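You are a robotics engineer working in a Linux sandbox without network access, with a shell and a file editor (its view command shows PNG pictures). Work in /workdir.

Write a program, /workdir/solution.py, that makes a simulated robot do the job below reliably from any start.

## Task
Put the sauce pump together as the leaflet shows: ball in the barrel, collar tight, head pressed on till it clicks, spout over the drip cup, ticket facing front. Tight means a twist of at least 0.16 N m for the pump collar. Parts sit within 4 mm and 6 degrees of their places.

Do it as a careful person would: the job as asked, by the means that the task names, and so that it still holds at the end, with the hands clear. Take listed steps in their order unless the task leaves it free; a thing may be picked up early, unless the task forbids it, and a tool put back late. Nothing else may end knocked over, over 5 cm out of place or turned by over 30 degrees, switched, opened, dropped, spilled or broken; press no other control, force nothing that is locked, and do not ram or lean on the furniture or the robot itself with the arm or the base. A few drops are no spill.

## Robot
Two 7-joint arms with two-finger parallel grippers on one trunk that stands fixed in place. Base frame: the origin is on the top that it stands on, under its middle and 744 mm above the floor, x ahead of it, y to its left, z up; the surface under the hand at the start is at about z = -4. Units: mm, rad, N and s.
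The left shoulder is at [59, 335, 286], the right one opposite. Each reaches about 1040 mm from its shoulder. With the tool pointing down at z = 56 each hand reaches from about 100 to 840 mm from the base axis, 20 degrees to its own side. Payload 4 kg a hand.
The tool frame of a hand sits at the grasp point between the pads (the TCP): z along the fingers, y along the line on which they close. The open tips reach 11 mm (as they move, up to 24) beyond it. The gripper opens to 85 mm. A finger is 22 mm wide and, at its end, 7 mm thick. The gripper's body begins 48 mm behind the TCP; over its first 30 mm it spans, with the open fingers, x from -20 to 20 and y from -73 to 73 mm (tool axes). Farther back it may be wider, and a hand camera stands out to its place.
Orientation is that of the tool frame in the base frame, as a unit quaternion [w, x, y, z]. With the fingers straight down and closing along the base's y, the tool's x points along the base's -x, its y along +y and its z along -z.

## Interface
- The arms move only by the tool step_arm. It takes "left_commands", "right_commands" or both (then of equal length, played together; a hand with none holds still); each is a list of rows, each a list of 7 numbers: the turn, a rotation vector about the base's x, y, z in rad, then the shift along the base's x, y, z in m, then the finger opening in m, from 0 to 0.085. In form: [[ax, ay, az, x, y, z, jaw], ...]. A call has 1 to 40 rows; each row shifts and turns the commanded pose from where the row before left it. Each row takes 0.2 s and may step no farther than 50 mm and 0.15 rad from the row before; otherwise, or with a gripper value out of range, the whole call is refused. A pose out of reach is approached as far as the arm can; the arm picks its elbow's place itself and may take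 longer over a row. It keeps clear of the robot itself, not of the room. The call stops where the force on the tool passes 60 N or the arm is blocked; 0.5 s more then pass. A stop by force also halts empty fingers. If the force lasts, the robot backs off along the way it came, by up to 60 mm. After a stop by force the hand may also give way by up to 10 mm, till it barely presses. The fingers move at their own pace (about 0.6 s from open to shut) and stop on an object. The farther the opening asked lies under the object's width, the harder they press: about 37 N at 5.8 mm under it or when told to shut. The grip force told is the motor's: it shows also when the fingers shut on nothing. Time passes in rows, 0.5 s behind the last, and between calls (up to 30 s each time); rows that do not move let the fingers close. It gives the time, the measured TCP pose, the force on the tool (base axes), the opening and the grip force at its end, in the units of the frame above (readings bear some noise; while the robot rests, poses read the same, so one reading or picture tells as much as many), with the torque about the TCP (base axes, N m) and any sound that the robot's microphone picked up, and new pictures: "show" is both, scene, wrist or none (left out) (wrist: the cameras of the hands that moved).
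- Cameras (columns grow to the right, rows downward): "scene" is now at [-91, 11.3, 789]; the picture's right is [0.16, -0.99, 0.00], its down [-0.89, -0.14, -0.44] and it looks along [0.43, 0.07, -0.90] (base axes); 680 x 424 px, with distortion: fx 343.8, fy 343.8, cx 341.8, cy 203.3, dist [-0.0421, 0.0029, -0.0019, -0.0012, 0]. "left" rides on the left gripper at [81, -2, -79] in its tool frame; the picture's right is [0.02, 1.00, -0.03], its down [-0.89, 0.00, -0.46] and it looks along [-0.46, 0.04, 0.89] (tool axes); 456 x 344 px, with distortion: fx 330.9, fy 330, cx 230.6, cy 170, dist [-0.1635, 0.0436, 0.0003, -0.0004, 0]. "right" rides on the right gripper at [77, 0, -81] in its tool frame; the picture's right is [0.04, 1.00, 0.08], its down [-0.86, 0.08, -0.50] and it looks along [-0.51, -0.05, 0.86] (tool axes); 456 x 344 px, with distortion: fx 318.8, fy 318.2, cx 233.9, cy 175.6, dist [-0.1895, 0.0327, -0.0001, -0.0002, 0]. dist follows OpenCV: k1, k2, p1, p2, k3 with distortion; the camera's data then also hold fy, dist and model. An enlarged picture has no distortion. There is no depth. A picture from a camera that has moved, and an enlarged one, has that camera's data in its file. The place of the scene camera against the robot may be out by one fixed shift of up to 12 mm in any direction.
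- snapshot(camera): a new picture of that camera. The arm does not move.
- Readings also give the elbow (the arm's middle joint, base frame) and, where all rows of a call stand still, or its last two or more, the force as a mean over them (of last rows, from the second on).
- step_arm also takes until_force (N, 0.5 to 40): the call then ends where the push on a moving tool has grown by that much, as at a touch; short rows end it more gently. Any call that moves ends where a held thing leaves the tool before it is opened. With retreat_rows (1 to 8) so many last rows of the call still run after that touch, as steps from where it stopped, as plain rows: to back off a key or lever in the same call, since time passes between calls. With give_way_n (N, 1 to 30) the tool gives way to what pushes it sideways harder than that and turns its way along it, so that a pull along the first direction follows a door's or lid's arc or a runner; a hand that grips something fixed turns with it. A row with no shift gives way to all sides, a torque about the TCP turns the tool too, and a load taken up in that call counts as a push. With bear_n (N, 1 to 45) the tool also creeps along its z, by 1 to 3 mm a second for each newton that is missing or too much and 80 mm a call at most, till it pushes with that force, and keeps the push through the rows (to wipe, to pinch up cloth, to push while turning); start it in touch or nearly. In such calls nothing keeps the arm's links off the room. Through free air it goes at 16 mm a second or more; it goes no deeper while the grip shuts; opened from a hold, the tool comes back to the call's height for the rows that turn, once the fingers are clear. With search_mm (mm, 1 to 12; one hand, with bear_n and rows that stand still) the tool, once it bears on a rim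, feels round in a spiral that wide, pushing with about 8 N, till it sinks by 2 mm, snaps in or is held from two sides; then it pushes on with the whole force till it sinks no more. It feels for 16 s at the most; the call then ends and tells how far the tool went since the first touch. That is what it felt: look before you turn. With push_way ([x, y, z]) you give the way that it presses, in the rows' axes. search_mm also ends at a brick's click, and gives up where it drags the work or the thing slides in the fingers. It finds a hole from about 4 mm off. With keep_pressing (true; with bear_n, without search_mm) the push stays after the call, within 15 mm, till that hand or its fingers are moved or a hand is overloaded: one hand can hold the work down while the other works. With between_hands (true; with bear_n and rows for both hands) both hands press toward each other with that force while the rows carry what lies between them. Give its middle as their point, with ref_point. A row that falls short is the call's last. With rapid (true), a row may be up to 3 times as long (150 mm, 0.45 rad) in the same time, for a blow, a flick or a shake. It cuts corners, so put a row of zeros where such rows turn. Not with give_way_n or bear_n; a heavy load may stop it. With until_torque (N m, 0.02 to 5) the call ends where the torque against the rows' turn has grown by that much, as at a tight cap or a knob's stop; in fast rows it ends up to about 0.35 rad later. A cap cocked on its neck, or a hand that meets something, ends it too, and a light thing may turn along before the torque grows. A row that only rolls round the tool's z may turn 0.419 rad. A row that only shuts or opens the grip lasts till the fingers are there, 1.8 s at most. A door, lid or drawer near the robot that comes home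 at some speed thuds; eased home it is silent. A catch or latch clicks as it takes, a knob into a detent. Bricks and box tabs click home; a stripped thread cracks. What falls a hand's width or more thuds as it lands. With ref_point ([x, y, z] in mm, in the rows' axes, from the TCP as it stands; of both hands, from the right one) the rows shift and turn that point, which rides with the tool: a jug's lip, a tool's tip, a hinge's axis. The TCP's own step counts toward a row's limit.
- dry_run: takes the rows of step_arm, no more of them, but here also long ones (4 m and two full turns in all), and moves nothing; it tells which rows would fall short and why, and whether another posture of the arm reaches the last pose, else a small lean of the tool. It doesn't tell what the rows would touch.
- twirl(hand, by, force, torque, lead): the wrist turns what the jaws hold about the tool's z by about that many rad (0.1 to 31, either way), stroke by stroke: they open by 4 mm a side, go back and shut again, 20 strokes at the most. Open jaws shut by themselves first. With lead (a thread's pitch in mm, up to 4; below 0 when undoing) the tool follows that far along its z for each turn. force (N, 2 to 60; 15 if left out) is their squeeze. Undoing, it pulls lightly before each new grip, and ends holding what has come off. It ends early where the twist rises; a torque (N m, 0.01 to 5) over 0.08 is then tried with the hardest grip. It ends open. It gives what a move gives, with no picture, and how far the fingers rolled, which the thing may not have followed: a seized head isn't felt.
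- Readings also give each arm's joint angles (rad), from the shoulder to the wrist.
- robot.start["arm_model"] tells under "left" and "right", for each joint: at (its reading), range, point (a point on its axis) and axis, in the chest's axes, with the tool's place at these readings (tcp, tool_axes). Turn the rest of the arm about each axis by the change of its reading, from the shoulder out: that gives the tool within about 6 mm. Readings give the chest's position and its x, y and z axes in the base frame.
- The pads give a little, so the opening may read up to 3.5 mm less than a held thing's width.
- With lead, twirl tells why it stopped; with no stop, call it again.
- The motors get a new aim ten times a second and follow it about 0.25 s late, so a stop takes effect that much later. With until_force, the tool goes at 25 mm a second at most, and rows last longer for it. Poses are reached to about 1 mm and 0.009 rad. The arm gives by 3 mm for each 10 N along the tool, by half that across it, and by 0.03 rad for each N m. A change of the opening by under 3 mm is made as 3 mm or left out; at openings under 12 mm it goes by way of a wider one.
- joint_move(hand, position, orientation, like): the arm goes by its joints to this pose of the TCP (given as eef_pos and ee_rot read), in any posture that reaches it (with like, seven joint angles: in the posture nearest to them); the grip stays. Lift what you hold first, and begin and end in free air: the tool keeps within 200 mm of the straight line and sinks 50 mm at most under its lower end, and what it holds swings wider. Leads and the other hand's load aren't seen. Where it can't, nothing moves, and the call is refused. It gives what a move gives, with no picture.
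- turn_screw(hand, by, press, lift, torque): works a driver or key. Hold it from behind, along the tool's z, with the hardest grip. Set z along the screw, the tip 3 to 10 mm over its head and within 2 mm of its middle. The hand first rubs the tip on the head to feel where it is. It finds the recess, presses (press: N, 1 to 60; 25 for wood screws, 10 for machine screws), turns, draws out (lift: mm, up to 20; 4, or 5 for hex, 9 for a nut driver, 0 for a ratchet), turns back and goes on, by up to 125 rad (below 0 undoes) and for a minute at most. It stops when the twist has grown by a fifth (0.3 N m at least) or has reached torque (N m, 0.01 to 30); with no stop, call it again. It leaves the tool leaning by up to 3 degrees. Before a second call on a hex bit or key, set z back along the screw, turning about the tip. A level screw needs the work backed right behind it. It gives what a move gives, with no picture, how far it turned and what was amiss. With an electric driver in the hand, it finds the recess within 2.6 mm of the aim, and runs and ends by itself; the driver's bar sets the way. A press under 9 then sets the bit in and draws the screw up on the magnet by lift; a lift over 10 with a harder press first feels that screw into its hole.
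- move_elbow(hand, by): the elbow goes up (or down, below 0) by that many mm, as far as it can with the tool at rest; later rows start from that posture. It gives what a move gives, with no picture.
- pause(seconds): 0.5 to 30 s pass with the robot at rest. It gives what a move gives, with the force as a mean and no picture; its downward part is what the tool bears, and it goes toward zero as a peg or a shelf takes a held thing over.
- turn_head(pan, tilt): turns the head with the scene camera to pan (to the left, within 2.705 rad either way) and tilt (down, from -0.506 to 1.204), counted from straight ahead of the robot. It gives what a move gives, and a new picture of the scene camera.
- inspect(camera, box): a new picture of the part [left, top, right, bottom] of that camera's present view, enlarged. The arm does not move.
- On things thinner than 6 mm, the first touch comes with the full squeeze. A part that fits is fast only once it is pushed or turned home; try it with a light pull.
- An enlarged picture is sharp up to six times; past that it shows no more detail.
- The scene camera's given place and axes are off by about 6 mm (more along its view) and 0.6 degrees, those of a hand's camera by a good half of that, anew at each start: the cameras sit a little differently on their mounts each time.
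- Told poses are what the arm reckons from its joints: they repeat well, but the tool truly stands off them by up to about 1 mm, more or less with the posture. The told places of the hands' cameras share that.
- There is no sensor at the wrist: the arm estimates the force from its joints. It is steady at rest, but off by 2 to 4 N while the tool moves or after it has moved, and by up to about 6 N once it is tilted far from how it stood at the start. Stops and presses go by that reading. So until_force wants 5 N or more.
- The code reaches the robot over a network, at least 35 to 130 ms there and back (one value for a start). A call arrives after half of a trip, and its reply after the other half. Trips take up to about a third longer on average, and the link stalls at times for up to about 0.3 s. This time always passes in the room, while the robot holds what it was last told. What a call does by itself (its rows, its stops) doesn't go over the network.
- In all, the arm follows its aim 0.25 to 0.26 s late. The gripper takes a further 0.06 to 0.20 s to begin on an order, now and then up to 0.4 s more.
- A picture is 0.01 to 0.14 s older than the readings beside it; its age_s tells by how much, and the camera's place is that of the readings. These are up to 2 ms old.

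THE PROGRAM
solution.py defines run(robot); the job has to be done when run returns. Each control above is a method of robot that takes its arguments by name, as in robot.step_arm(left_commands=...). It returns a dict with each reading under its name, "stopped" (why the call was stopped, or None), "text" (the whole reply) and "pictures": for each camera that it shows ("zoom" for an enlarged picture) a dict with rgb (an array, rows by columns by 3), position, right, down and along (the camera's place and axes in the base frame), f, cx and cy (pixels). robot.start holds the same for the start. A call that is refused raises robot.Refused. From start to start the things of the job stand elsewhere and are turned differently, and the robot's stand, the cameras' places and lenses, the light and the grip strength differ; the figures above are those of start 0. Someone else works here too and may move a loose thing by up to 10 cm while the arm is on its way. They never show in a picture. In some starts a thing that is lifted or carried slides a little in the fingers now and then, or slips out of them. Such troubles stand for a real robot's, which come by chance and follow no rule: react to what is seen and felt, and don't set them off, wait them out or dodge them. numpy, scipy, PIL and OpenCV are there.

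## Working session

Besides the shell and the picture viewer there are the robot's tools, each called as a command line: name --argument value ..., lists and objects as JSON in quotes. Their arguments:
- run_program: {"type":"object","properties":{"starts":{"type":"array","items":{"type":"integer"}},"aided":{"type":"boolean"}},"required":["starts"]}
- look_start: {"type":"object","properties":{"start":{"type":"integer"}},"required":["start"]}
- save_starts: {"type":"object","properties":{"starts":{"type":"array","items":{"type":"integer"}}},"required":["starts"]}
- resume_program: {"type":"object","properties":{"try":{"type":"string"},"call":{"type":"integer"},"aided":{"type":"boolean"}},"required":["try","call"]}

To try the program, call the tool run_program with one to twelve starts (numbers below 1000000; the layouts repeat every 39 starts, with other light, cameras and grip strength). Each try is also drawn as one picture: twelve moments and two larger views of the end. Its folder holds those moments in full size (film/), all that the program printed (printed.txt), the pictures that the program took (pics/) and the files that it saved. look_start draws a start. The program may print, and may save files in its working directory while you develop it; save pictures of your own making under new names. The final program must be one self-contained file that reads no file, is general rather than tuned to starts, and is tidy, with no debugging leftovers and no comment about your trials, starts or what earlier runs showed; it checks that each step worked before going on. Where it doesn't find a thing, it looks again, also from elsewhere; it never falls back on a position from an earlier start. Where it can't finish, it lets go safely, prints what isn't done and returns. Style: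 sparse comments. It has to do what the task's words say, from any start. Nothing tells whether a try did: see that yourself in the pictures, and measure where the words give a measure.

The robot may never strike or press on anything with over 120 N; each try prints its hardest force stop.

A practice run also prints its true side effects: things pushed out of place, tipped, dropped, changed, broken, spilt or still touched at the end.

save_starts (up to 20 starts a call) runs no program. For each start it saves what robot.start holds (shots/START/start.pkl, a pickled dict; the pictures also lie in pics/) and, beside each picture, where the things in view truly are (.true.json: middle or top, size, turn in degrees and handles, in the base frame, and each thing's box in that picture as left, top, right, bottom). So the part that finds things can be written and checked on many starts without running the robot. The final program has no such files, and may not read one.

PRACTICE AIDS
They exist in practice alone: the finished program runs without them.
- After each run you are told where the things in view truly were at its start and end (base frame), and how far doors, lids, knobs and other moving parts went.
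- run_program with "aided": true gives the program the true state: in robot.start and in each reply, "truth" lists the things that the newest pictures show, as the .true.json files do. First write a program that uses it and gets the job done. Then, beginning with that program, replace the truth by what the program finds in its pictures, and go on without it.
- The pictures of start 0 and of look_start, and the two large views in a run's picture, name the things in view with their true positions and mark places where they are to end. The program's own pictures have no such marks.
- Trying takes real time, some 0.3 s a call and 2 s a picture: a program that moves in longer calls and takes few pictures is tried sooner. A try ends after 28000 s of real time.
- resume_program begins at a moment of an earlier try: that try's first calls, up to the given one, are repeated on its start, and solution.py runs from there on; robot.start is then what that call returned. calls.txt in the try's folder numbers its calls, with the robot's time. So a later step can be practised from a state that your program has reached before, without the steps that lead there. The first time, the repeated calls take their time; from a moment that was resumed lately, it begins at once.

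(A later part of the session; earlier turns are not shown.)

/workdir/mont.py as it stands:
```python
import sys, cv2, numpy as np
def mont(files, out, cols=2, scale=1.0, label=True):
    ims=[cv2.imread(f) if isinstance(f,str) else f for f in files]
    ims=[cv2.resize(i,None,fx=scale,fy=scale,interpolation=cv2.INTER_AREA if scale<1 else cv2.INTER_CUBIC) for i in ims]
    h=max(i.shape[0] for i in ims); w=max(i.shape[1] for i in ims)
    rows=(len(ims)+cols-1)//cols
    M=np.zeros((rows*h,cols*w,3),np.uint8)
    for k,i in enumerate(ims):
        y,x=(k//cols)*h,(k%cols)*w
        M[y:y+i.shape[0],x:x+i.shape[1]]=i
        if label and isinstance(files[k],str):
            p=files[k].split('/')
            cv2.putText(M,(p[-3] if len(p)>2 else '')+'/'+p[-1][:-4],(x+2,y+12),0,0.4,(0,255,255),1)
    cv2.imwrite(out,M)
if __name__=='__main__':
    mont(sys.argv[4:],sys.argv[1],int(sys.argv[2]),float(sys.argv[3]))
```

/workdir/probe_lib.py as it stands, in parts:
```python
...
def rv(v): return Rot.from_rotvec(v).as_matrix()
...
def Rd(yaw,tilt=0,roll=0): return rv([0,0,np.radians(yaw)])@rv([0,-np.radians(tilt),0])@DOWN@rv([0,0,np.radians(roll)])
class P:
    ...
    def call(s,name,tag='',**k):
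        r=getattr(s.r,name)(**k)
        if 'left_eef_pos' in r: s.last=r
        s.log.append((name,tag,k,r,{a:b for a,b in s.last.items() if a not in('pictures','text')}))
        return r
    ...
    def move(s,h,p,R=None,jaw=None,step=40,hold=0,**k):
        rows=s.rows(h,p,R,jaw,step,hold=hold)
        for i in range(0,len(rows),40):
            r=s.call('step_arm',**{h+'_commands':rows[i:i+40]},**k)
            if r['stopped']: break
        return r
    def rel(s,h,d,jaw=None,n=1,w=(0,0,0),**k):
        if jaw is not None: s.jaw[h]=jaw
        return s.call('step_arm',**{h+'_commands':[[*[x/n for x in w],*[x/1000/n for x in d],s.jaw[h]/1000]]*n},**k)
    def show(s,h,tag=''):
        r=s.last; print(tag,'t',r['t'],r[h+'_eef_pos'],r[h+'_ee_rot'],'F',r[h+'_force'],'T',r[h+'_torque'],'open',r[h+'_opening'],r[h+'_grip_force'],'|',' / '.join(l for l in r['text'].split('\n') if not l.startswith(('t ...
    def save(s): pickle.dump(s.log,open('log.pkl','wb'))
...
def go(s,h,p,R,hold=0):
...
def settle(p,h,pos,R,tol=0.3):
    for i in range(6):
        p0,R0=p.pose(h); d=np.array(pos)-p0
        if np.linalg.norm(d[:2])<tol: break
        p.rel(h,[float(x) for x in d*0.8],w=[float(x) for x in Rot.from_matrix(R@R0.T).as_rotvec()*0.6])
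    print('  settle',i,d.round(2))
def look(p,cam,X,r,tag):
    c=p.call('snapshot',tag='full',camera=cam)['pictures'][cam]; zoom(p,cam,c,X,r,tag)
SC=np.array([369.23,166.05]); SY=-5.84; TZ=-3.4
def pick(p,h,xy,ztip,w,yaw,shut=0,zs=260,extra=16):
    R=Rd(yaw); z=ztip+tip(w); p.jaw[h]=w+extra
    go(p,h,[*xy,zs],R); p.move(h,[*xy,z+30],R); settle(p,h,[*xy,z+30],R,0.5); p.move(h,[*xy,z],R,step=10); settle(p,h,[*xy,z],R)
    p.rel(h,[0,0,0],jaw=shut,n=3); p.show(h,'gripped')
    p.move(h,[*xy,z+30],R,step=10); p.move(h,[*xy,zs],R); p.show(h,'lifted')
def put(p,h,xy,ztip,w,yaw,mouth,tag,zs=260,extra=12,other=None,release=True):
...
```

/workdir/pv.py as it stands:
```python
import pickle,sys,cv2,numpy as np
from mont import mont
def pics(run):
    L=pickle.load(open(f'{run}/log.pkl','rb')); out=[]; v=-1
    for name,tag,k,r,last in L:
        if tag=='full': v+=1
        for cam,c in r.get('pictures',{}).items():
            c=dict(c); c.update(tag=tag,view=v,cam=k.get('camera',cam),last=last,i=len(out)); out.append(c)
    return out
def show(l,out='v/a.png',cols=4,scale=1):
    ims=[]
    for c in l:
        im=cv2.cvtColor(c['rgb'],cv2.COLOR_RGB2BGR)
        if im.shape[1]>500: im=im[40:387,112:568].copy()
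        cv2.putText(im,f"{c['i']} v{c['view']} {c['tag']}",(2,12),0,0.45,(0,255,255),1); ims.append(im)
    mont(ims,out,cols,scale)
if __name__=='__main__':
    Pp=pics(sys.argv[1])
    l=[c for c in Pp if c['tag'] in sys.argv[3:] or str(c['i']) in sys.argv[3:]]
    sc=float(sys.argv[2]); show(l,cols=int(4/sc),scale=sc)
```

run_program --starts '[0]'

```text
start 0: the program ran to its end; ended at 189 s after 198 calls; force stops 0; side effects: none; picture: runs/008_start0/film.png
truly, at the start (base frame, mm): square sauce pot middle [421.0, 352.0, 45.0], turned -25.0 degrees; sauce pot lid middle [225.0, 323.0, 10.0], turned -176.0 degrees; pump barrel middle [436.0, -41.0, 64.0], turned -121.0 degrees; valve ball middle [370.0, -92.0, 8.0], turned 73.0 degrees; pump spring middle [150.0, 214.0, 13.0], turned -60.0 degrees; pump plunger middle [396.0, -234.0, 29.0], turned -157.0 degrees; drip cup middle [205.0, -68.0, 8.0], turned -104.0 degrees; oyster sauce ticket middle [314.0, 524.0, 23.0], turned 71.0 degrees; pump collar middle [106.0, 84.0, 11.0], turned -159.0 degrees; pump head middle [284.0, -221.0, 9.0], turned -71.0 degrees; tasting cups carton middle [714.0, 575.0, 92.0], turned -100.0 degrees; ticket rest middle [314.0, 524.0, 3.0], turned -109.0 degrees; draining board middle [376.0, -82.0, 17.0], turned -90.0 degrees; leaflet middle [600.0, 99.0, 132.0], turned -100.0 degrees; child shirts carton middle [613.0, 958.0, 91.0], turned -97.0 degrees
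truly, at the end (base frame, mm): square sauce pot middle [369.0, 165.0, 51.0], turned -6.0 degrees; sauce pot lid middle [369.0, 166.0, 109.0], turned 174.0 degrees; pump barrel middle [369.0, 167.0, 75.0], turned -74.0 degrees; pump plunger middle [369.0, 167.0, 160.0], turned -110.0 degrees; drip cup middle [205.0, -68.0, 8.0], turned -104.0 degrees; oyster sauce ticket middle [314.0, 524.0, 23.0], turned 71.0 degrees; pump collar middle [106.0, 84.0, 11.0], turned -159.0 degrees; pump head middle [284.0, -221.0, 9.0], turned -71.0 degrees; ticket rest middle [314.0, 524.0, 3.0], turned -109.0 degrees; leaflet middle [600.0, 99.0, 132.0], turned -100.0 degrees; draining board middle [376.0, -82.0, 17.0], turned -90.0 degrees; tasting cups carton middle [714.0, 575.0, 92.0], turned -100.0 degrees
, 0.07, -0.11] open 29.3 36.9 | 
  settle 5 [-0.47  0.75  0.43]
barrel down, expected z 149.6 t 107.3 [369.2, 166.1, 152.3] [-0.002, 0.906, 0.424, 0.001] F [0.4, 0.4, -1.1] T [-0.11, 0.12, 0.1] open 29.3 36.5 | stopped in row 24 (right hand): the force on the tool changed by as much as was asked; the commanded pose now lies on the row's line, as far along as the tool got
released t 108.5 [369.1, 166.1, 152.2] [-0.002, 0.906, 0.423, 0.001] F [0.6, 0.5, -1.6] T [-0.09, 0.13, 0.1] open 41.2 0.0 | 
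  settle 2 [ 0.    0.   -0.45]
  settle 5 [0.   0.1  0.15]
gripped t 123.3 [369.3, -91.7, 27.2] [-0.002, 1.0, 0.003, -0.001] F [-0.3, 0.6, -0.7] T [-0.1, 0.0, -0.03] open 13.1 36.4 | 
lifted t 126.4 [369.2, -92.1, 259.7] [0.0, 1.0, -0.001, -0.002] F [0.1, 1.1, -1.6] T [-0.18, 0.07, -0.02] open 13.1 36.3 | 
  settle 5 [-0.07  0.65 -0.25]
ball down, expected z 162.4 t 135.9 [368.8, 166.9, 162.6] [0.0, 0.906, 0.423, 0.0] F [0.0, 0.3, -1.3] T [-0.05, 0.1, 0.09] open 13.1 37.1 | 
released t 137.1 [368.8, 166.9, 162.6] [0.0, 0.908, 0.42, 0.0] F [0.2, 0.0, -1.2] T [0.03, 0.07, 0.04] open 18.4 0.1 | 
  settle 0 [ 0.1  -0.3   0.84]
  settle 0 [-0.1  -0.1  -0.66]
gripped t 145.2 [149.8, 214.2, 45.9] [-0.001, 0.94, 0.34, -0.004] F [-0.7, -0.1, -0.2] T [-0.06, -0.07, 0.15] open 20.7 37.1 | 
lifted t 148.6 [150.2, 214.2, 259.6] [0.001, 0.94, 0.341, 0.002] F [-1.2, -0.6, -1.0] T [0.01, -0.1, -0.02] open 20.7 37.1 | 
  settle 5 [0.03 0.65 0.34]
spring down, expected z 166.2 t 159.3 [369.8, 165.4, 162.2] [-0.001, 0.907, 0.421, 0.0] F [-1.0, -0.9, -0.4] T [0.09, -0.06, 0.06] open 20.7 36.9 | 
released t 160.4 [369.6, 165.9, 162.3] [0.0, 0.905, 0.425, 0.0] F [-0.9, -0.6, -0.4] T [0.01, -0.09, 0.11] open 26.8 0.2 | 
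  settle 2 [ 0.2  -0.3  -0.05]
  settle 0 [ 0.3   0.   -1.25]
gripped t 171.4 [395.2, -233.8, 59.8] [0.001, 1.0, 0.001, 0.004] F [-3.0, 3.7, -0.3] T [-0.37, -0.38, 0.5] open 11.2 36.6 | 
lifted t 174.1 [397.1, -235.0, 259.9] [-0.006, 1.0, -0.004, -0.003] F [-0.2, 0.7, -0.8] T [-0.14, -0.06, -0.1] open 11.2 36.8 | 
  settle 5 [ 0.53 -0.35  0.35]
plunger down, expected z 166.4 t 185.8 [369.2, 166.1, 193.7] [-0.001, 0.906, 0.423, 0.001] F [0.5, 1.1, -1.8] T [-0.28, 0.06, 0.0] open 11.2 36.7 | stopped in row 4 (right hand): the force on the tool changed by as much as was asked; the commanded pose now lies on the row's line, as far along as the tool got
released t 186.9 [369.1, 166.2, 193.6] [-0.001, 0.906, 0.423, 0.001] F [0.2, 1.1, -1.1] T [-0.27, 0.03, 0.0] open 19.6 0.2 |
```

```bash
cd /workdir; D=$(ls -d runs/* | tail -1); head -26 $D/printed.txt | cut -c1-200; python3 pv.py $D 0.8 lid barrel ball spring plunger
```

```text
  settle 1 [0.31 0.06 0.  ]
  settle 3 [-0.29 -0.04 -0.3 ]
gripped t 26.5 [440.3, 394.9, 99.4] [0.001, 0.977, -0.215, 0.0] F [-1.3, 0.0, 2.9] T [0.11, 0.06, 0.04] open 2.9 32.2 | 
lifted t 29.0 [440.8, 394.3, 259.9] [0.0, 0.977, -0.215, -0.001] F [-0.3, -0.5, -0.9] T [0.18, -0.02, 0.11] open 2.9 31.7 | 
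  settle 5 [-0.05  0.2   0.5 ]
pot down, expected z 103.9 t 42.0 [373.9, 212.9, 104.9] [0.002, 0.999, -0.052, 0.002] F [-0.1, -0.3, 1.3] T [0.14, 0.1, 0.17] open 2.9 32.0 | stopped in row 16 (left hand): the force on the tool chang
released t 43.2 [373.8, 212.9, 104.8] [0.002, 0.999, -0.052, 0.002] F [0.2, 0.0, 0.8] T [0.11, 0.01, 0.16] open 14.8 0.1 | 
  settle 0 [-0.3   0.1  -1.54]
  settle 2 [-0.2  -0.2   0.76]
gripped t 61.4 [224.9, 323.0, 29.2] [-0.001, 0.68, 0.733, 0.002] F [-1.5, -0.2, -0.2] T [-0.04, -0.14, -0.06] open 39.1 36.4 | 
lifted t 64.2 [224.9, 322.8, 200.5] [-0.001, 0.681, 0.733, -0.001] F [-0.6, 0.2, -1.9] T [-0.03, -0.05, -0.01] open 39.1 37.0 | 
  settle 1 [ 0.03 -0.15 -0.04]
lid down, expected z 127.7 t 70.0 [369.1, 166.9, 128.4] [-0.001, 0.743, 0.669, 0.001] F [0.3, 0.5, -0.8] T [-0.11, 0.07, 0.11] open 39.1 36.5 | stopped in row 3 (right hand): the force on the tool cha
released t 71.2 [369.1, 166.0, 128.2] [-0.001, 0.743, 0.669, 0.001] F [0.8, 0.2, -1.5] T [-0.1, 0.22, -0.04] open 50.0 0.1 | 
  settle 1 [ 0.26 -0.14  0.33]
  settle 5 [-0.04  0.56 -0.27]
gripped t 90.5 [435.9, -41.2, 141.7] [-0.002, 1.0, 0.0, -0.001] F [1.2, 1.0, 1.6] T [-0.15, 0.3, -0.08] open 29.3 36.6 | 
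lifted t 93.2 [436.2, -40.9, 330.8] [0.0, 1.0, 0.0, 0.0] F [0.7, -0.4, -0.9] T [0.01, 0.07, -0.11] open 29.3 36.9 | 
  settle 5 [-0.47  0.75  0.43]
barrel down, expected z 149.6 t 107.3 [369.2, 166.1, 152.3] [-0.002, 0.906, 0.424, 0.001] F [0.4, 0.4, -1.1] T [-0.11, 0.12, 0.1] open 29.3 36.5 | stopped in row 24 (right hand): the force on the tool
released t 108.5 [369.1, 166.1, 152.2] [-0.002, 0.906, 0.423, 0.001] F [0.6, 0.5, -1.6] T [-0.09, 0.13, 0.1] open 41.2 0.0 | 
  settle 2 [ 0.    0.   -0.45]
  settle 5 [0.   0.1  0.15]
gripped t 123.3 [369.3, -91.7, 27.2] [-0.002, 1.0, 0.003, -0.001] F [-0.3, 0.6, -0.7] T [-0.1, 0.0, -0.03] open 13.1 36.4 | 
lifted t 126.4 [369.2, -92.1, 259.7] [0.0, 1.0, -0.001, -0.002] F [0.1, 1.1, -1.6] T [-0.18, 0.07, -0.02] open 13.1 36.3 | 
  settle 5 [-0.07  0.65 -0.25]
```

View /workdir/v/a.png

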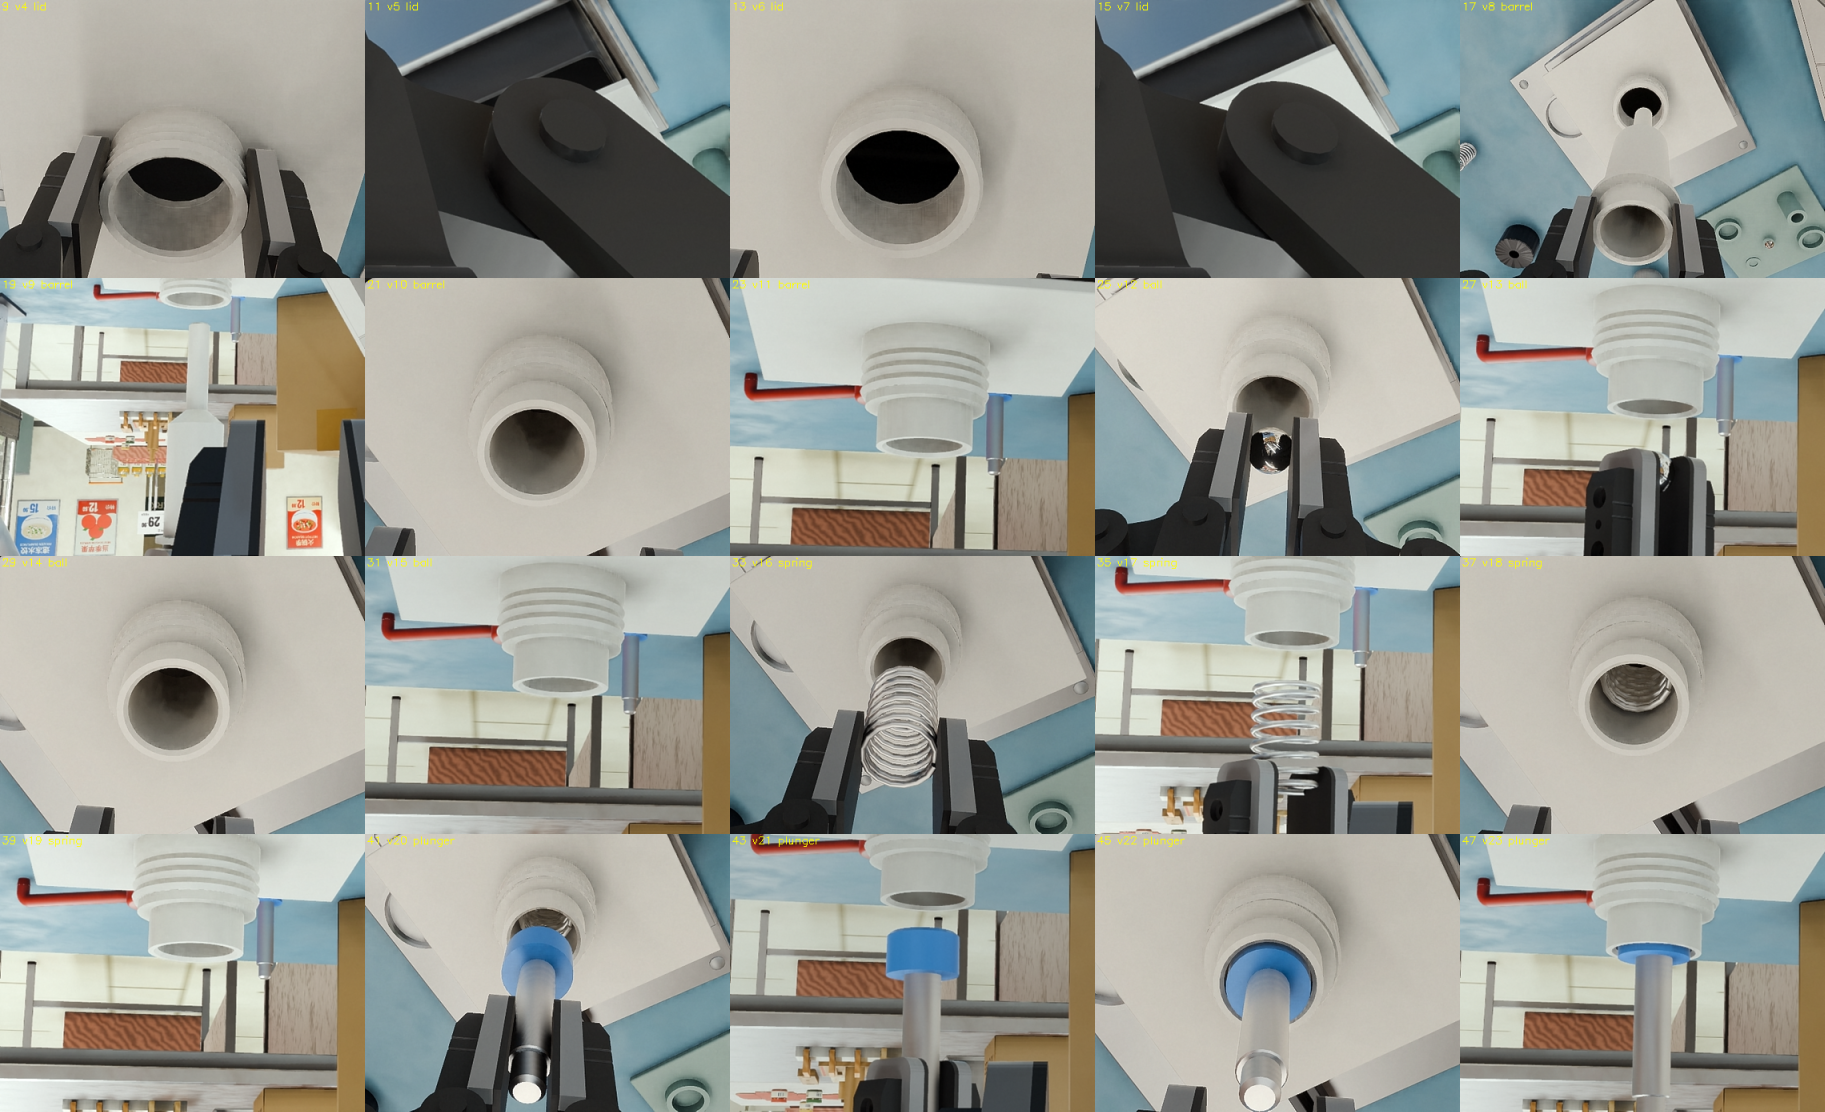

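```bash
cd /workdir; cat probe_lib.py > solution.py; cat >> solution.py <<'EOF'
def run(robot):
    p=P(robot)
    try:
        L,h='left','right'; C=[369.1,166.4]
        R=Rd(-130); p.jaw[h]=0
        p.move(h,[*C,225],R); p.move(h,[*C,205],R,step=3,until_force=6); p.show(h,'touch plunger')
        for i in range(4): p.rel(h,[0,0,-1.5]); p.show(h,'press')
        look(p,L,[*C,160],42,'press')
        p.move(h,[*C,280],R)
        pick(p,h,[105.6,84.5],TZ+30-11,49.6,-150,zs=290)
        put(p,h,C,130,49.6,-60,0+82,'collar',other=L,zs=290,release=False)
        look(p,L,[*C,140],42,'collar')
        for i in range(8):
            p.rel(h,[0,0,0],w=[0,0,-0.4],n=4,bear_n=5,until_torque=0.25); p.show(h,'turn')
            if p.last['stopped']: break
        look(p,L,[*C,140],42,'collar')
    finally: p.save()
EOF
```

```text
(no output)
```

resume_program --try "008_start0" --call 198

```text
start 0: the program ran to its end; ended at 231 s after 41 calls; force stops 0; side effects: pump collar is still touched; picture: runs/009_start0/film.png
truly, at the start (base frame, mm): square sauce pot middle [421.0, 352.0, 45.0], turned -25.0 degrees; sauce pot lid middle [225.0, 323.0, 10.0], turned -176.0 degrees; pump barrel middle [436.0, -41.0, 64.0], turned -121.0 degrees; valve ball middle [370.0, -92.0, 8.0], turned 73.0 degrees; pump spring middle [150.0, 214.0, 13.0], turned -60.0 degrees; pump plunger middle [396.0, -234.0, 29.0], turned -157.0 degrees; drip cup middle [205.0, -68.0, 8.0], turned -104.0 degrees; oyster sauce ticket middle [314.0, 524.0, 23.0], turned 71.0 degrees; pump collar middle [106.0, 84.0, 11.0], turned -159.0 degrees; pump head middle [284.0, -221.0, 9.0], turned -71.0 degrees; tasting cups carton middle [714.0, 575.0, 92.0], turned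 -100.0 degrees; ticket rest middle [314.0, 524.0, 3.0], turned -109.0 degrees; draining board middle [376.0, -82.0, 17.0], turned -90.0 degrees; leaflet middle [600.0, 99.0, 132.0], turned -100.0 degrees; child shirts carton middle [613.0, 958.0, 91.0], turned -97.0 degrees
truly, at the end (base frame, mm): square sauce pot middle [369.0, 165.0, 51.0], turned -6.0 degrees; sauce pot lid middle [370.0, 167.0, 109.0], turned 174.0 degrees; pump plunger middle [369.0, 167.0, 157.0], turned -111.0 degrees; drip cup middle [205.0, -68.0, 8.0], turned -104.0 degrees; oyster sauce ticket middle [314.0, 524.0, 23.0], turned 71.0 degrees; pump collar middle [370.0, 167.0, 133.0], turned 107.0 degrees; pump head middle [284.0, -221.0, 9.0], turned -71.0 degrees; leaflet middle [600.0, 99.0, 132.0], turned -100.0 degrees; ticket rest middle [314.0, 524.0, 3.0], turned -109.0 degrees; draining board middle [376.0, -82.0, 17.0], turned -90.0 degrees; tasting cups carton middle [714.0, 575.0, 92.0], turned -100.0 degrees
touch plunger t 192.2 [370.2, 167.1, 216.7] [0.0, 0.906, 0.424, -0.002] F [-0.9, 0.5, -1.7] T [-0.07, -0.02, 0.07] open 0.0 29.7 | stopped in row 6 (right hand): the force on the tool changed by as much as was asked; the commanded pose now lies on the row's line, as far along as the tool got
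press t 192.9 [370.0, 166.4, 215.6] [0.0, 0.906, 0.424, -0.001] F [-1.3, 0.5, -1.0] T [-0.06, -0.07, 0.09] open 0.0 29.5 | 
press t 193.7 [370.0, 166.5, 215.4] [0.0, 0.906, 0.424, -0.001] F [-0.9, 0.0, 1.5] T [-0.04, -0.03, 0.07] open 0.0 26.4 | 
press t 194.4 [370.0, 166.7, 215.4] [0.0, 0.906, 0.424, -0.001] F [-1.0, -0.7, 3.3] T [-0.04, 0.0, 0.11] open 0.0 27.3 | 
press t 195.2 [369.9, 167.3, 214.3] [-0.001, 0.906, 0.424, 0.0] F [-1.4, -0.6, 4.7] T [-0.02, -0.01, 0.05] open 0.0 26.8 | 
  settle 2 [-0.1   0.   -0.66]
  settle 0 [-0.2  -0.1   0.74]
gripped t 204.5 [105.8, 84.5, 35.7] [0.001, 0.966, 0.258, 0.0] F [0.4, 1.8, -0.8] T [-0.35, 0.09, 0.17] open 49.2 36.4 | 
lifted t 207.6 [105.2, 84.1, 290.1] [0.001, 0.966, 0.258, 0.0] F [-0.9, 0.9, -0.7] T [-0.21, -0.12, -0.08] open 49.2 37.2 | 
  settle 2 [-0.1   0.1  -0.36]
collar down, expected z 150.7 t 218.0 [369.2, 166.4, 159.7] [0.0, 0.499, 0.866, 0.001] F [1.1, -0.4, 0.3] T [-0.12, 0.21, 0.06] open 49.2 36.9 | stopped in row 18 (right hand): the force on the tool changed by as much as was asked; the commanded pose now lies on the row's line, as far along as the tool got
turn t 219.8 [369.3, 166.5, 159.4] [-0.001, 0.661, 0.75, 0.002] F [-1.5, -0.6, 4.9] T [-0.26, 0.0, 0.03] open 49.2 37.4 | 
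turn t 221.6 [369.4, 166.5, 159.2] [0.0, 0.797, 0.604, 0.002] F [-0.9, -0.9, 4.0] T [-0.16, -0.02, 0.17] open 49.2 36.1 | 
turn t 222.9 [369.4, 166.5, 158.9] [0.0, 0.901, 0.433, 0.002] F [-0.4, -0.9, 4.4] T [-0.22, 0.09, 0.07] open 49.2 36.6 | 
turn t 224.7 [369.5, 166.5, 158.7] [0.0, 0.969, 0.245, 0.002] F [-2.3, -1.5, 5.2] T [-0.1, -0.09, 0.17] open 49.2 36.3 | 
turn t 226.0 [369.5, 166.5, 158.5] [0.001, 0.999, 0.047, 0.003] F [0.5, 0.9, 4.5] T [-0.3, 0.14, 0.21] open 49.2 36.5 | 
turn t 227.4 [369.5, 166.4, 158.1] [0.001, 0.988, -0.153, 0.002] F [1.2, 0.0, 4.0] T [-0.31, 0.2, 0.08] open 49.2 36.0 | 
turn t 229.1 [369.5, 166.4, 157.9] [0.001, 0.939, -0.345, 0.001] F [-0.6, -1.3, 3.5] T [-0.14, 0.24, 0.21] open 49.2 35.9 | 
turn t 230.4 [369.5, 166.4, 157.6] [0.002, 0.851, -0.526, 0.001] F [-0.3, -0.7, 4.2] T [-0.2, 0.17, 0.18] open 49.2 36.5 |
```

```bash
cd /workdir; D=$(ls -d runs/* | tail -1); echo $D; head -12 $D/printed.txt | cut -c1-200; python3 pv.py $D 0.8 press collar
```

```text
runs/009_start0
touch plunger t 192.2 [370.2, 167.1, 216.7] [0.0, 0.906, 0.424, -0.002] F [-0.9, 0.5, -1.7] T [-0.07, -0.02, 0.07] open 0.0 29.7 | stopped in row 6 (right hand): the force on the tool changed by as mu
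press t 192.9 [370.0, 166.4, 215.6] [0.0, 0.906, 0.424, -0.001] F [-1.3, 0.5, -1.0] T [-0.06, -0.07, 0.09] open 0.0 29.5 | 
press t 193.7 [370.0, 166.5, 215.4] [0.0, 0.906, 0.424, -0.001] F [-0.9, 0.0, 1.5] T [-0.04, -0.03, 0.07] open 0.0 26.4 | 
press t 194.4 [370.0, 166.7, 215.4] [0.0, 0.906, 0.424, -0.001] F [-1.0, -0.7, 3.3] T [-0.04, 0.0, 0.11] open 0.0 27.3 | 
press t 195.2 [369.9, 167.3, 214.3] [-0.001, 0.906, 0.424, 0.0] F [-1.4, -0.6, 4.7] T [-0.02, -0.01, 0.05] open 0.0 26.8 | 
  settle 2 [-0.1   0.   -0.66]
  settle 0 [-0.2  -0.1   0.74]
gripped t 204.5 [105.8, 84.5, 35.7] [0.001, 0.966, 0.258, 0.0] F [0.4, 1.8, -0.8] T [-0.35, 0.09, 0.17] open 49.2 36.4 | 
lifted t 207.6 [105.2, 84.1, 290.1] [0.001, 0.966, 0.258, 0.0] F [-0.9, 0.9, -0.7] T [-0.21, -0.12, -0.08] open 49.2 37.2 | 
  settle 2 [-0.1   0.1  -0.36]
collar down, expected z 150.7 t 218.0 [369.2, 166.4, 159.7] [0.0, 0.499, 0.866, 0.001] F [1.1, -0.4, 0.3] T [-0.12, 0.21, 0.06] open 49.2 36.9 | stopped in row 18 (right hand): the force on the tool c
turn t 219.8 [369.3, 166.5, 159.4] [-0.001, 0.661, 0.75, 0.002] F [-1.5, -0.6, 4.9] T [-0.26, 0.0, 0.03] open 49.2 37.4 | 
```

View /workdir/v/a.png

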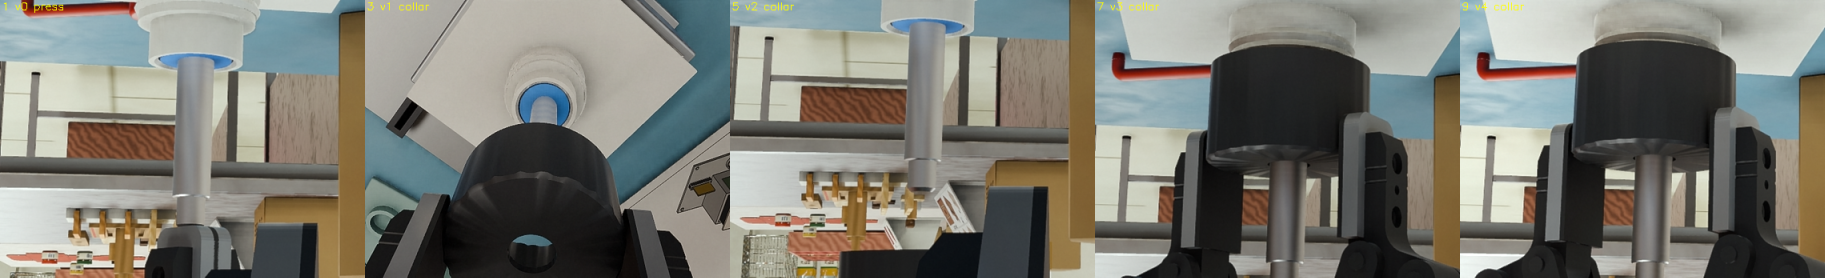

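```bash
cd /workdir; cat probe_lib.py > solution.py; cat >> solution.py <<'EOF'
def run(robot):
    p=P(robot)
    try:
        L,h='left','right'; C=[369.1,166.4]
        R=Rd(-130); p.jaw[h]=25
        p.move(h,[*C,193],R); settle(p,h,[*C,193],R); p.rel(h,[0,0,0],jaw=0,n=3)
        for i in range(14):
            p.rel(h,[0,0,-2]); p.show(h,'press')
            if p.last['right_force'][2]>30: break
        look(p,L,[*C,160],42,'press')
        p.rel(h,[0,0,8]); p.show(h,'relax')
        p.rel(h,[0,0,0],jaw=25,n=3)
        p.move(h,[*C,280],R)
        look(p,L,[*C,160],42,'press')
        pick(p,h,[105.6,84.5],TZ+30-14,49.6,-150,zs=290)
        put(p,h,C,127,49.6,-120,0+82,'collar',other=None,zs=290,release=False)
        p.call('twirl',hand=h,by=20,force=25,torque=0.35,lead=4); p.show(h,'twirl')
        look(p,L,[*C,140],42,'collar')
    finally: p.save()
EOF
```

```text
(no output)
```

resume_program --try "008_start0" --call 198

```text
start 0: the program ran to its end; ended at 311 s after 56 calls; force stops 0; side effects: the hand isn't clear of pump plunger; picture: runs/010_start0/film.png
truly, at the start (base frame, mm): square sauce pot middle [421.0, 352.0, 45.0], turned -25.0 degrees; sauce pot lid middle [225.0, 323.0, 10.0], turned -176.0 degrees; pump barrel middle [436.0, -41.0, 64.0], turned -121.0 degrees; valve ball middle [370.0, -92.0, 8.0], turned 73.0 degrees; pump spring middle [150.0, 214.0, 13.0], turned -60.0 degrees; pump plunger middle [396.0, -234.0, 29.0], turned -157.0 degrees; drip cup middle [205.0, -68.0, 8.0], turned -104.0 degrees; oyster sauce ticket middle [314.0, 524.0, 23.0], turned 71.0 degrees; pump collar middle [106.0, 84.0, 11.0], turned -159.0 degrees; pump head middle [284.0, -221.0, 9.0], turned -71.0 degrees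; tasting cups carton middle [714.0, 575.0, 92.0], turned -100.0 degrees; ticket rest middle [314.0, 524.0, 3.0], turned -109.0 degrees; draining board middle [376.0, -82.0, 17.0], turned -90.0 degrees; leaflet middle [600.0, 99.0, 132.0], turned -100.0 degrees; child shirts carton middle [613.0, 958.0, 91.0], turned -97.0 degrees
truly, at the end (base frame, mm): square sauce pot middle [369.0, 166.0, 51.0], turned -8.0 degrees; sauce pot lid middle [369.0, 166.0, 109.0], turned 173.0 degrees; pump plunger middle [370.0, 167.0, 152.0], turned -112.0 degrees; drip cup middle [205.0, -68.0, 8.0], turned -104.0 degrees; oyster sauce ticket middle [314.0, 524.0, 23.0], turned 71.0 degrees; pump collar middle [369.0, 166.0, 127.0], turned 180.0 degrees; pump head middle [284.0, -221.0, 9.0], turned -71.0 degrees; leaflet middle [600.0, 99.0, 132.0], turned -100.0 degrees; ticket rest middle [314.0, 524.0, 3.0], turned -109.0 degrees; draining board middle [376.0, -82.0, 17.0], turned -90.0 degrees; tasting cups carton middle [714.0, 575.0, 92.0], turned -100.0 degrees
.2, 190.7] [-0.002, 0.907, 0.422, 0.001] F [-1.1, -3.0, 5.7] T [0.03, -0.09, 0.03] open 11.2 36.1 | 
press t 199.5 [369.9, 166.2, 188.5] [-0.002, 0.907, 0.422, 0.001] F [-0.9, -3.3, 5.3] T [0.12, -0.09, 0.06] open 11.2 36.7 | 
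press t 200.2 [369.8, 166.4, 186.4] [-0.002, 0.907, 0.422, 0.001] F [-1.2, -2.1, 5.8] T [-0.09, -0.09, 0.09] open 11.2 36.9 | 
press t 201.0 [369.7, 166.2, 184.8] [-0.002, 0.906, 0.423, 0.001] F [-1.4, -2.3, 6.6] T [-0.02, -0.09, 0.12] open 11.2 36.7 | 
press t 201.8 [369.7, 166.3, 184.8] [-0.002, 0.906, 0.423, 0.002] F [-1.6, -2.9, 8.7] T [-0.06, -0.08, 0.12] open 11.2 36.6 | 
press t 202.5 [369.6, 166.3, 184.7] [-0.002, 0.906, 0.423, 0.002] F [-2.2, -3.7, 11.8] T [-0.08, -0.1, 0.12] open 11.2 36.7 | 
press t 203.3 [369.6, 166.3, 184.7] [-0.003, 0.906, 0.423, 0.004] F [-2.3, -2.9, 14.7] T [-0.07, -0.07, 0.14] open 11.2 37.1 | 
press t 204.0 [369.6, 166.3, 184.7] [-0.003, 0.906, 0.423, 0.003] F [-2.5, -3.9, 17.8] T [-0.07, -0.03, 0.14] open 11.2 36.9 | 
press t 204.8 [369.6, 166.4, 184.6] [-0.004, 0.906, 0.423, 0.004] F [-2.8, -4.8, 20.6] T [-0.07, -0.02, 0.15] open 11.2 36.8 | 
press t 205.5 [369.9, 167.0, 184.1] [-0.005, 0.906, 0.423, 0.005] F [-3.2, -5.3, 22.9] T [-0.1, -0.02, 0.13] open 11.2 36.4 | 
press t 206.3 [369.9, 167.2, 183.2] [-0.003, 0.906, 0.423, 0.005] F [-3.3, -4.8, 23.2] T [-0.19, -0.03, 0.17] open 11.2 36.4 | 
press t 207.0 [370.1, 167.4, 182.0] [-0.004, 0.906, 0.423, 0.007] F [-2.2, -2.7, 24.2] T [-0.07, -0.04, 0.14] open 11.2 36.5 | 
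relax t 207.8 [370.2, 167.3, 182.0] [-0.004, 0.906, 0.423, 0.006] F [-1.2, -0.1, 13.6] T [0.05, -0.1, 0.13] open 11.2 37.2 | 
  settle 1 [-0.3   0.   -0.96]
  settle 5 [-0.2  -0.7  -0.06]
gripped t 224.3 [105.5, 83.9, 33.2] [0.0, 0.966, 0.257, 0.001] F [0.1, 0.9, -0.5] T [-0.22, -0.01, -0.12] open 49.2 36.6 | 
lifted t 227.6 [105.3, 84.4, 290.7] [0.0, 0.965, 0.261, -0.003] F [0.3, 1.0, -0.9] T [-0.21, 0.06, -0.11] open 49.2 36.3 | 
  settle 3 [ 0.   -0.1  -0.16]
collar down, expected z 147.7 t 238.8 [369.1, 166.2, 157.6] [0.0, 0.866, 0.499, 0.0] F [-0.9, 0.1, 0.7] T [-0.18, -0.01, 0.15] open 49.2 37.0 | stopped in row 17 (right hand): the force on the tool changed by as much as was asked; the commanded pose now lies on the row's line, as far along as the tool got
twirl t 310.7 [368.2, 165.7, 151.1] [0.005, 0.874, 0.486, -0.001] F [-0.1, -0.5, -0.3] T [0.01, 0.05, -0.02] open 72.8 0.0 | fingers rolled: 13.422 / strokes: 7 / stopped: the twist at the wrist rose to the torque asked for
```

```bash
cd /workdir; D=$(ls -d runs/* | tail -1); echo $D; head -3 $D/printed.txt | cut -c1-200; tail -3 $D/calls.txt; python3 pv.py $D 0.8 press collar
```

```text
runs/010_start0
  settle 5 [ 1.3 -0.9 -0.8]
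press t 197.2 [369.6, 165.8, 192.2] [-0.002, 0.907, 0.422, 0.001] F [-1.1, -1.9, 2.4] T [0.08, -0.09, -0.04] open 11.2 36.4 | 
press t 198.0 [369.6, 166.0, 191.9] [-0.002, 0.907, 0.422, 0.001] F [-1.5, -2.6, 5.3] T [0.06, -0.11, -0.02] open 11.2 37.1 | 
252 310.7 s twirl
253 310.8 s snapshot
254 310.8 s inspect
```

View /workdir/v/a.png

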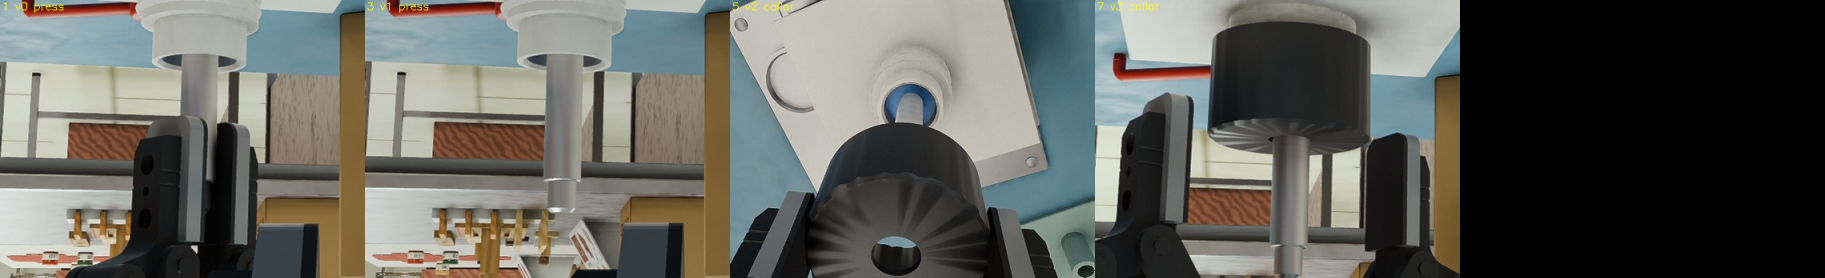

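```bash
cd /workdir; cat probe_lib.py > solution.py; cat >> solution.py <<'EOF'
def run(robot):
    p=P(robot)
    try:
        L,h='left','right'; C=[369.3,166.4]
        lv=lambda a:np.array([np.cos(np.radians(a)),np.sin(np.radians(a))])
        p.move(h,[*C,280],Rd(-120))
        pick(p,h,[321.74,-207.73],TZ+8,31.5,180+19.45,zs=290)
        put(p,h,C,175.5+8,31.5,180+SY,10,'head',other=L,zs=290,release=True)
        R=Rd(180+SY); p.jaw[h]=0
        p.move(h,[*C,245],R); p.move(h,[*C,215],R,step=3,until_force=6); p.show(h,'touch head')
        for f in (8,15,25,35,45):
            p.rel(h,[0,0,0],n=10,bear_n=f); p.show(h,'press %d'%f); print([k for k in p.last if not k.startswith(('left','right'))])
            if 'click' in p.last['text']: break
        look(p,L,[*C,180],42,'head')
        p.move(h,[*C,290],R)
        cup=np.array([204.2,-67.9]); 
        R=rv([0,0,np.radians(90)])@rv([0,np.radians(-14),0])@Rd(90); p.jaw[h]=20
        G=np.r_[cup+22.2*lv(-90),TZ+17]-R[:,2]*19
        go(p,h,G+[0,0,200],R); p.move(h,G-R[:,2]*30,R); p.move(h,G,R,step=10); p.rel(h,[0,0,0],jaw=0,n=3); p.show(h,'cup gripped')
        p.move(h,G+[0,0,120],R,step=20); look(p,h,[*cup,130],35,'cup'); look(p,'scene',[*cup,130],35,'cup'); p.show(h,'lifted')
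        ring=SC-92.93*lv(SY); G2=G+np.r_[ring-cup,4.9]
        p.move(h,G2+[-70,0,60],R); p.move(h,G2+[0,0,20],R); look(p,h,[*ring,20],40,'cup'); p.move(h,G2+[0,0,-4],R,step=4,until_force=6); p.show(h,'cup down %.1f'%G2[2])
        p.rel(h,[0,0,0],n=6,bear_n=10); p.show(h,'cup pressed')
        p.rel(h,[0,0,3]);p.rel(h,[0,0,0],jaw=20,n=3); p.move(h,G2-R[:,2]*25,R); look(p,h,[*ring,10],40,'cup'); p.move(h,G2+[-70,-30,50],R); p.move(h,G+[60,-100,200],R)
        go(p,L,[330,524,260],Rd(-150))
        pick(p,L,[313.26,523.56],TZ+5+43-16,3.4,-18.54-90,zs=290)
        put(p,L,SC-47.54*lv(SY)-97.96*lv(SY+90),TZ+5+43-16,3.4,SY+90,14,'ticket',other='scene',zs=290)
    finally: p.save()
EOF
```

```text
(no output)
```

resume_program --try "010_start0" --call 254

```text
start 0: the program ran to its end; ended at 418 s after 102 calls; force stops 0; side effects: none; picture: runs/011_start0/film.png
truly, at the start (base frame, mm): square sauce pot middle [421.0, 352.0, 45.0], turned -25.0 degrees; sauce pot lid middle [225.0, 323.0, 10.0], turned -176.0 degrees; pump barrel middle [436.0, -41.0, 64.0], turned -121.0 degrees; valve ball middle [370.0, -92.0, 8.0], turned 73.0 degrees; pump spring middle [150.0, 214.0, 13.0], turned -60.0 degrees; pump plunger middle [396.0, -234.0, 29.0], turned -157.0 degrees; drip cup middle [205.0, -68.0, 8.0], turned -104.0 degrees; oyster sauce ticket middle [314.0, 524.0, 23.0], turned 71.0 degrees; pump collar middle [106.0, 84.0, 11.0], turned -159.0 degrees; pump head middle [284.0, -221.0, 9.0], turned -71.0 degrees; tasting cups carton middle [714.0, 575.0, 92.0], turned -100.0 degrees; ticket rest middle [314.0, 524.0, 3.0], turned -109.0 degrees; draining board middle [376.0, -82.0, 17.0], turned -90.0 degrees; leaflet middle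 [600.0, 99.0, 132.0], turned -100.0 degrees; child shirts carton middle [613.0, 958.0, 91.0], turned -97.0 degrees
truly, at the end (base frame, mm): square sauce pot middle [369.0, 166.0, 51.0], turned -8.0 degrees; sauce pot lid middle [369.0, 167.0, 109.0], turned 173.0 degrees; pump plunger middle [370.0, 167.0, 152.0], turned -111.0 degrees; drip cup middle [205.0, -68.0, 8.0], turned -104.0 degrees; oyster sauce ticket middle [312.0, 73.0, 25.0], turned -96.0 degrees; pump collar middle [369.0, 167.0, 127.0], turned 180.0 degrees; pump head middle [329.0, 170.0, 189.0], turned -95.0 degrees; draining board middle [376.0, -82.0, 17.0], turned -90.0 degrees; leaflet middle [600.0, 99.0, 132.0], turned -100.0 degrees; tasting cups carton middle [573.0, -340.0, 92.0], turned -62.0 degrees
ool changed by as much as was asked; the commanded pose now lies on the row's line, as far along as the tool got
press 8 t 346.7 [369.9, 166.8, 233.7] [-0.005, 0.999, -0.051, 0.003] F [-0.8, -1.1, 9.0] T [0.22, -0.09, 0.04] open 0.0 29.5 | 
['stopped', 'text', 't', 'chest position', 'chest axes', 'head pan, tilt', 'pictures']
press 15 t 349.2 [370.3, 167.6, 230.1] [-0.007, 0.999, -0.052, 0.004] F [-1.1, -2.3, 14.8] T [-0.08, -0.04, 0.07] open 0.0 29.6 | 
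['stopped', 'text', 't', 'chest position', 'chest axes', 'head pan, tilt', 'pictures']
press 25 t 351.8 [370.2, 167.7, 226.0] [-0.008, 0.999, -0.051, 0.005] F [-1.5, -4.5, 25.9] T [-0.16, 0.27, 0.12] open 0.0 29.4 | heard: snap
['stopped', 'text', 't', 'chest position', 'chest axes', 'head pan, tilt', 'heard', 'pictures']
press 35 t 354.3 [370.9, 168.5, 226.0] [-0.011, 0.999, -0.051, 0.005] F [-2.4, -5.9, 35.6] T [-0.17, 0.38, 0.13] open 0.0 27.4 | 
['stopped', 'text', 't', 'chest position', 'chest axes', 'head pan, tilt', 'pictures']
press 45 t 356.9 [371.1, 169.4, 225.9] [-0.013, 0.999, -0.052, 0.005] F [-2.7, -6.8, 44.7] T [-0.22, 0.43, 0.14] open 0.0 26.7 | 
['stopped', 'text', 't', 'chest position', 'chest axes', 'head pan, tilt', 'pictures']
cup gripped t 369.0 [205.4, -96.7, 75.0] [-0.117, 0.993, 0.001, 0.0] F [-0.1, 0.7, -2.3] T [-0.04, -0.02, 0.01] open 0.0 29.6 | 
lifted t 370.3 [203.9, -95.1, 152.2] [-0.122, 0.993, 0.001, -0.001] F [0.1, 0.8, -1.4] T [-0.05, 0.05, -0.21] open 0.0 30.4 | 
cup down 36.9 t 375.6 [277.1, 148.8, 33.5] [-0.124, 0.992, 0.001, 0.002] F [-0.7, 1.7, -1.2] T [-0.26, -0.1, 0.06] open 0.0 29.4 | 
cup pressed t 377.4 [277.2, 149.6, 32.3] [-0.123, 0.992, 0.002, 0.002] F [-1.7, -3.5, 8.2] T [-0.29, -0.09, -0.01] open 0.0 29.5 | 
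  settle 1 [-0.04 -0.04  0.02]
  settle 1 [-0.24  0.06 -0.78]
gripped t 395.2 [313.5, 523.5, 53.3] [0.001, 0.811, 0.586, 0.0] F [-0.3, 1.0, 0.2] T [0.0, -0.24, 0.13] open 3.6 32.7 | 
lifted t 398.9 [313.6, 524.4, 288.9] [-0.001, 0.813, 0.583, -0.002] F [-0.5, -0.2, 1.1] T [0.09, -0.23, -0.01] open 3.6 32.1 | 
  settle 5 [ 0.67  0.44 -0.58]
ticket down, expected z 52.5 t 413.9 [312.3, 73.2, 54.9] [0.0, -0.672, 0.741, 0.0] F [-0.3, 0.6, 1.3] T [0.08, -0.17, 0.13] open 3.6 32.2 | stopped in row 4 (left hand): the force on the tool changed by as much as was asked; the commanded pose now lies on the row's line, as far along as the tool got
released t 415.2 [312.3, 73.2, 54.9] [0.0, -0.672, 0.741, 0.0] F [-0.2, 0.4, 0.8] T [0.1, -0.19, 0.14] open 16.0 0.1 |
```

```bash
cd /workdir; D=$(ls -d runs/* | tail -1); echo $D; head -12 $D/printed.txt | cut -c1-200;  python3 pv.py $D 0.8 head cup ticket
```

```text
runs/011_start0
  settle 0 [ 0.24 -0.13  0.34]
  settle 5 [-0.46  0.07 -0.46]
gripped t 323.7 [322.1, -207.3, 28.1] [0.002, 0.985, 0.17, 0.0] F [0.7, 0.0, -0.9] T [-0.1, 0.12, -0.02] open 31.9 37.1 | 
lifted t 326.8 [321.5, -207.7, 290.3] [-0.002, 0.986, 0.169, 0.0] F [-0.3, 0.4, -1.3] T [-0.08, 0.01, -0.08] open 31.9 37.1 | 
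  settle 5 [0.5  1.4  0.34]
head down, expected z 206.6 t 337.4 [369.7, 167.2, 216.2] [0.0, 0.999, -0.051, 0.002] F [-0.5, 0.1, 1.2] T [-0.11, -0.1, 0.09] open 31.9 37.0 | stopped in row 3 (right hand): the force on the tool cha
released t 338.5 [369.7, 167.2, 216.1] [0.0, 0.999, -0.051, 0.002] F [-0.7, -0.2, 1.0] T [-0.08, -0.11, 0.09] open 43.5 0.1 | 
touch head t 344.1 [370.3, 166.5, 233.8] [-0.002, 0.999, -0.052, 0.001] F [-0.6, -2.0, -0.6] T [0.2, -0.02, 0.04] open 0.0 30.0 | stopped in row 7 (right hand): the force on the tool changed by as muc
press 8 t 346.7 [369.9, 166.8, 233.7] [-0.005, 0.999, -0.051, 0.003] F [-0.8, -1.1, 9.0] T [0.22, -0.09, 0.04] open 0.0 29.5 | 
['stopped', 'text', 't', 'chest position', 'chest axes', 'head pan, tilt', 'pictures']
press 15 t 349.2 [370.3, 167.6, 230.1] [-0.007, 0.999, -0.052, 0.004] F [-1.1, -2.3, 14.8] T [-0.08, -0.04, 0.07] open 0.0 29.6 | 
['stopped', 'text', 't', 'chest position', 'chest axes', 'head pan, tilt', 'pictures']
```

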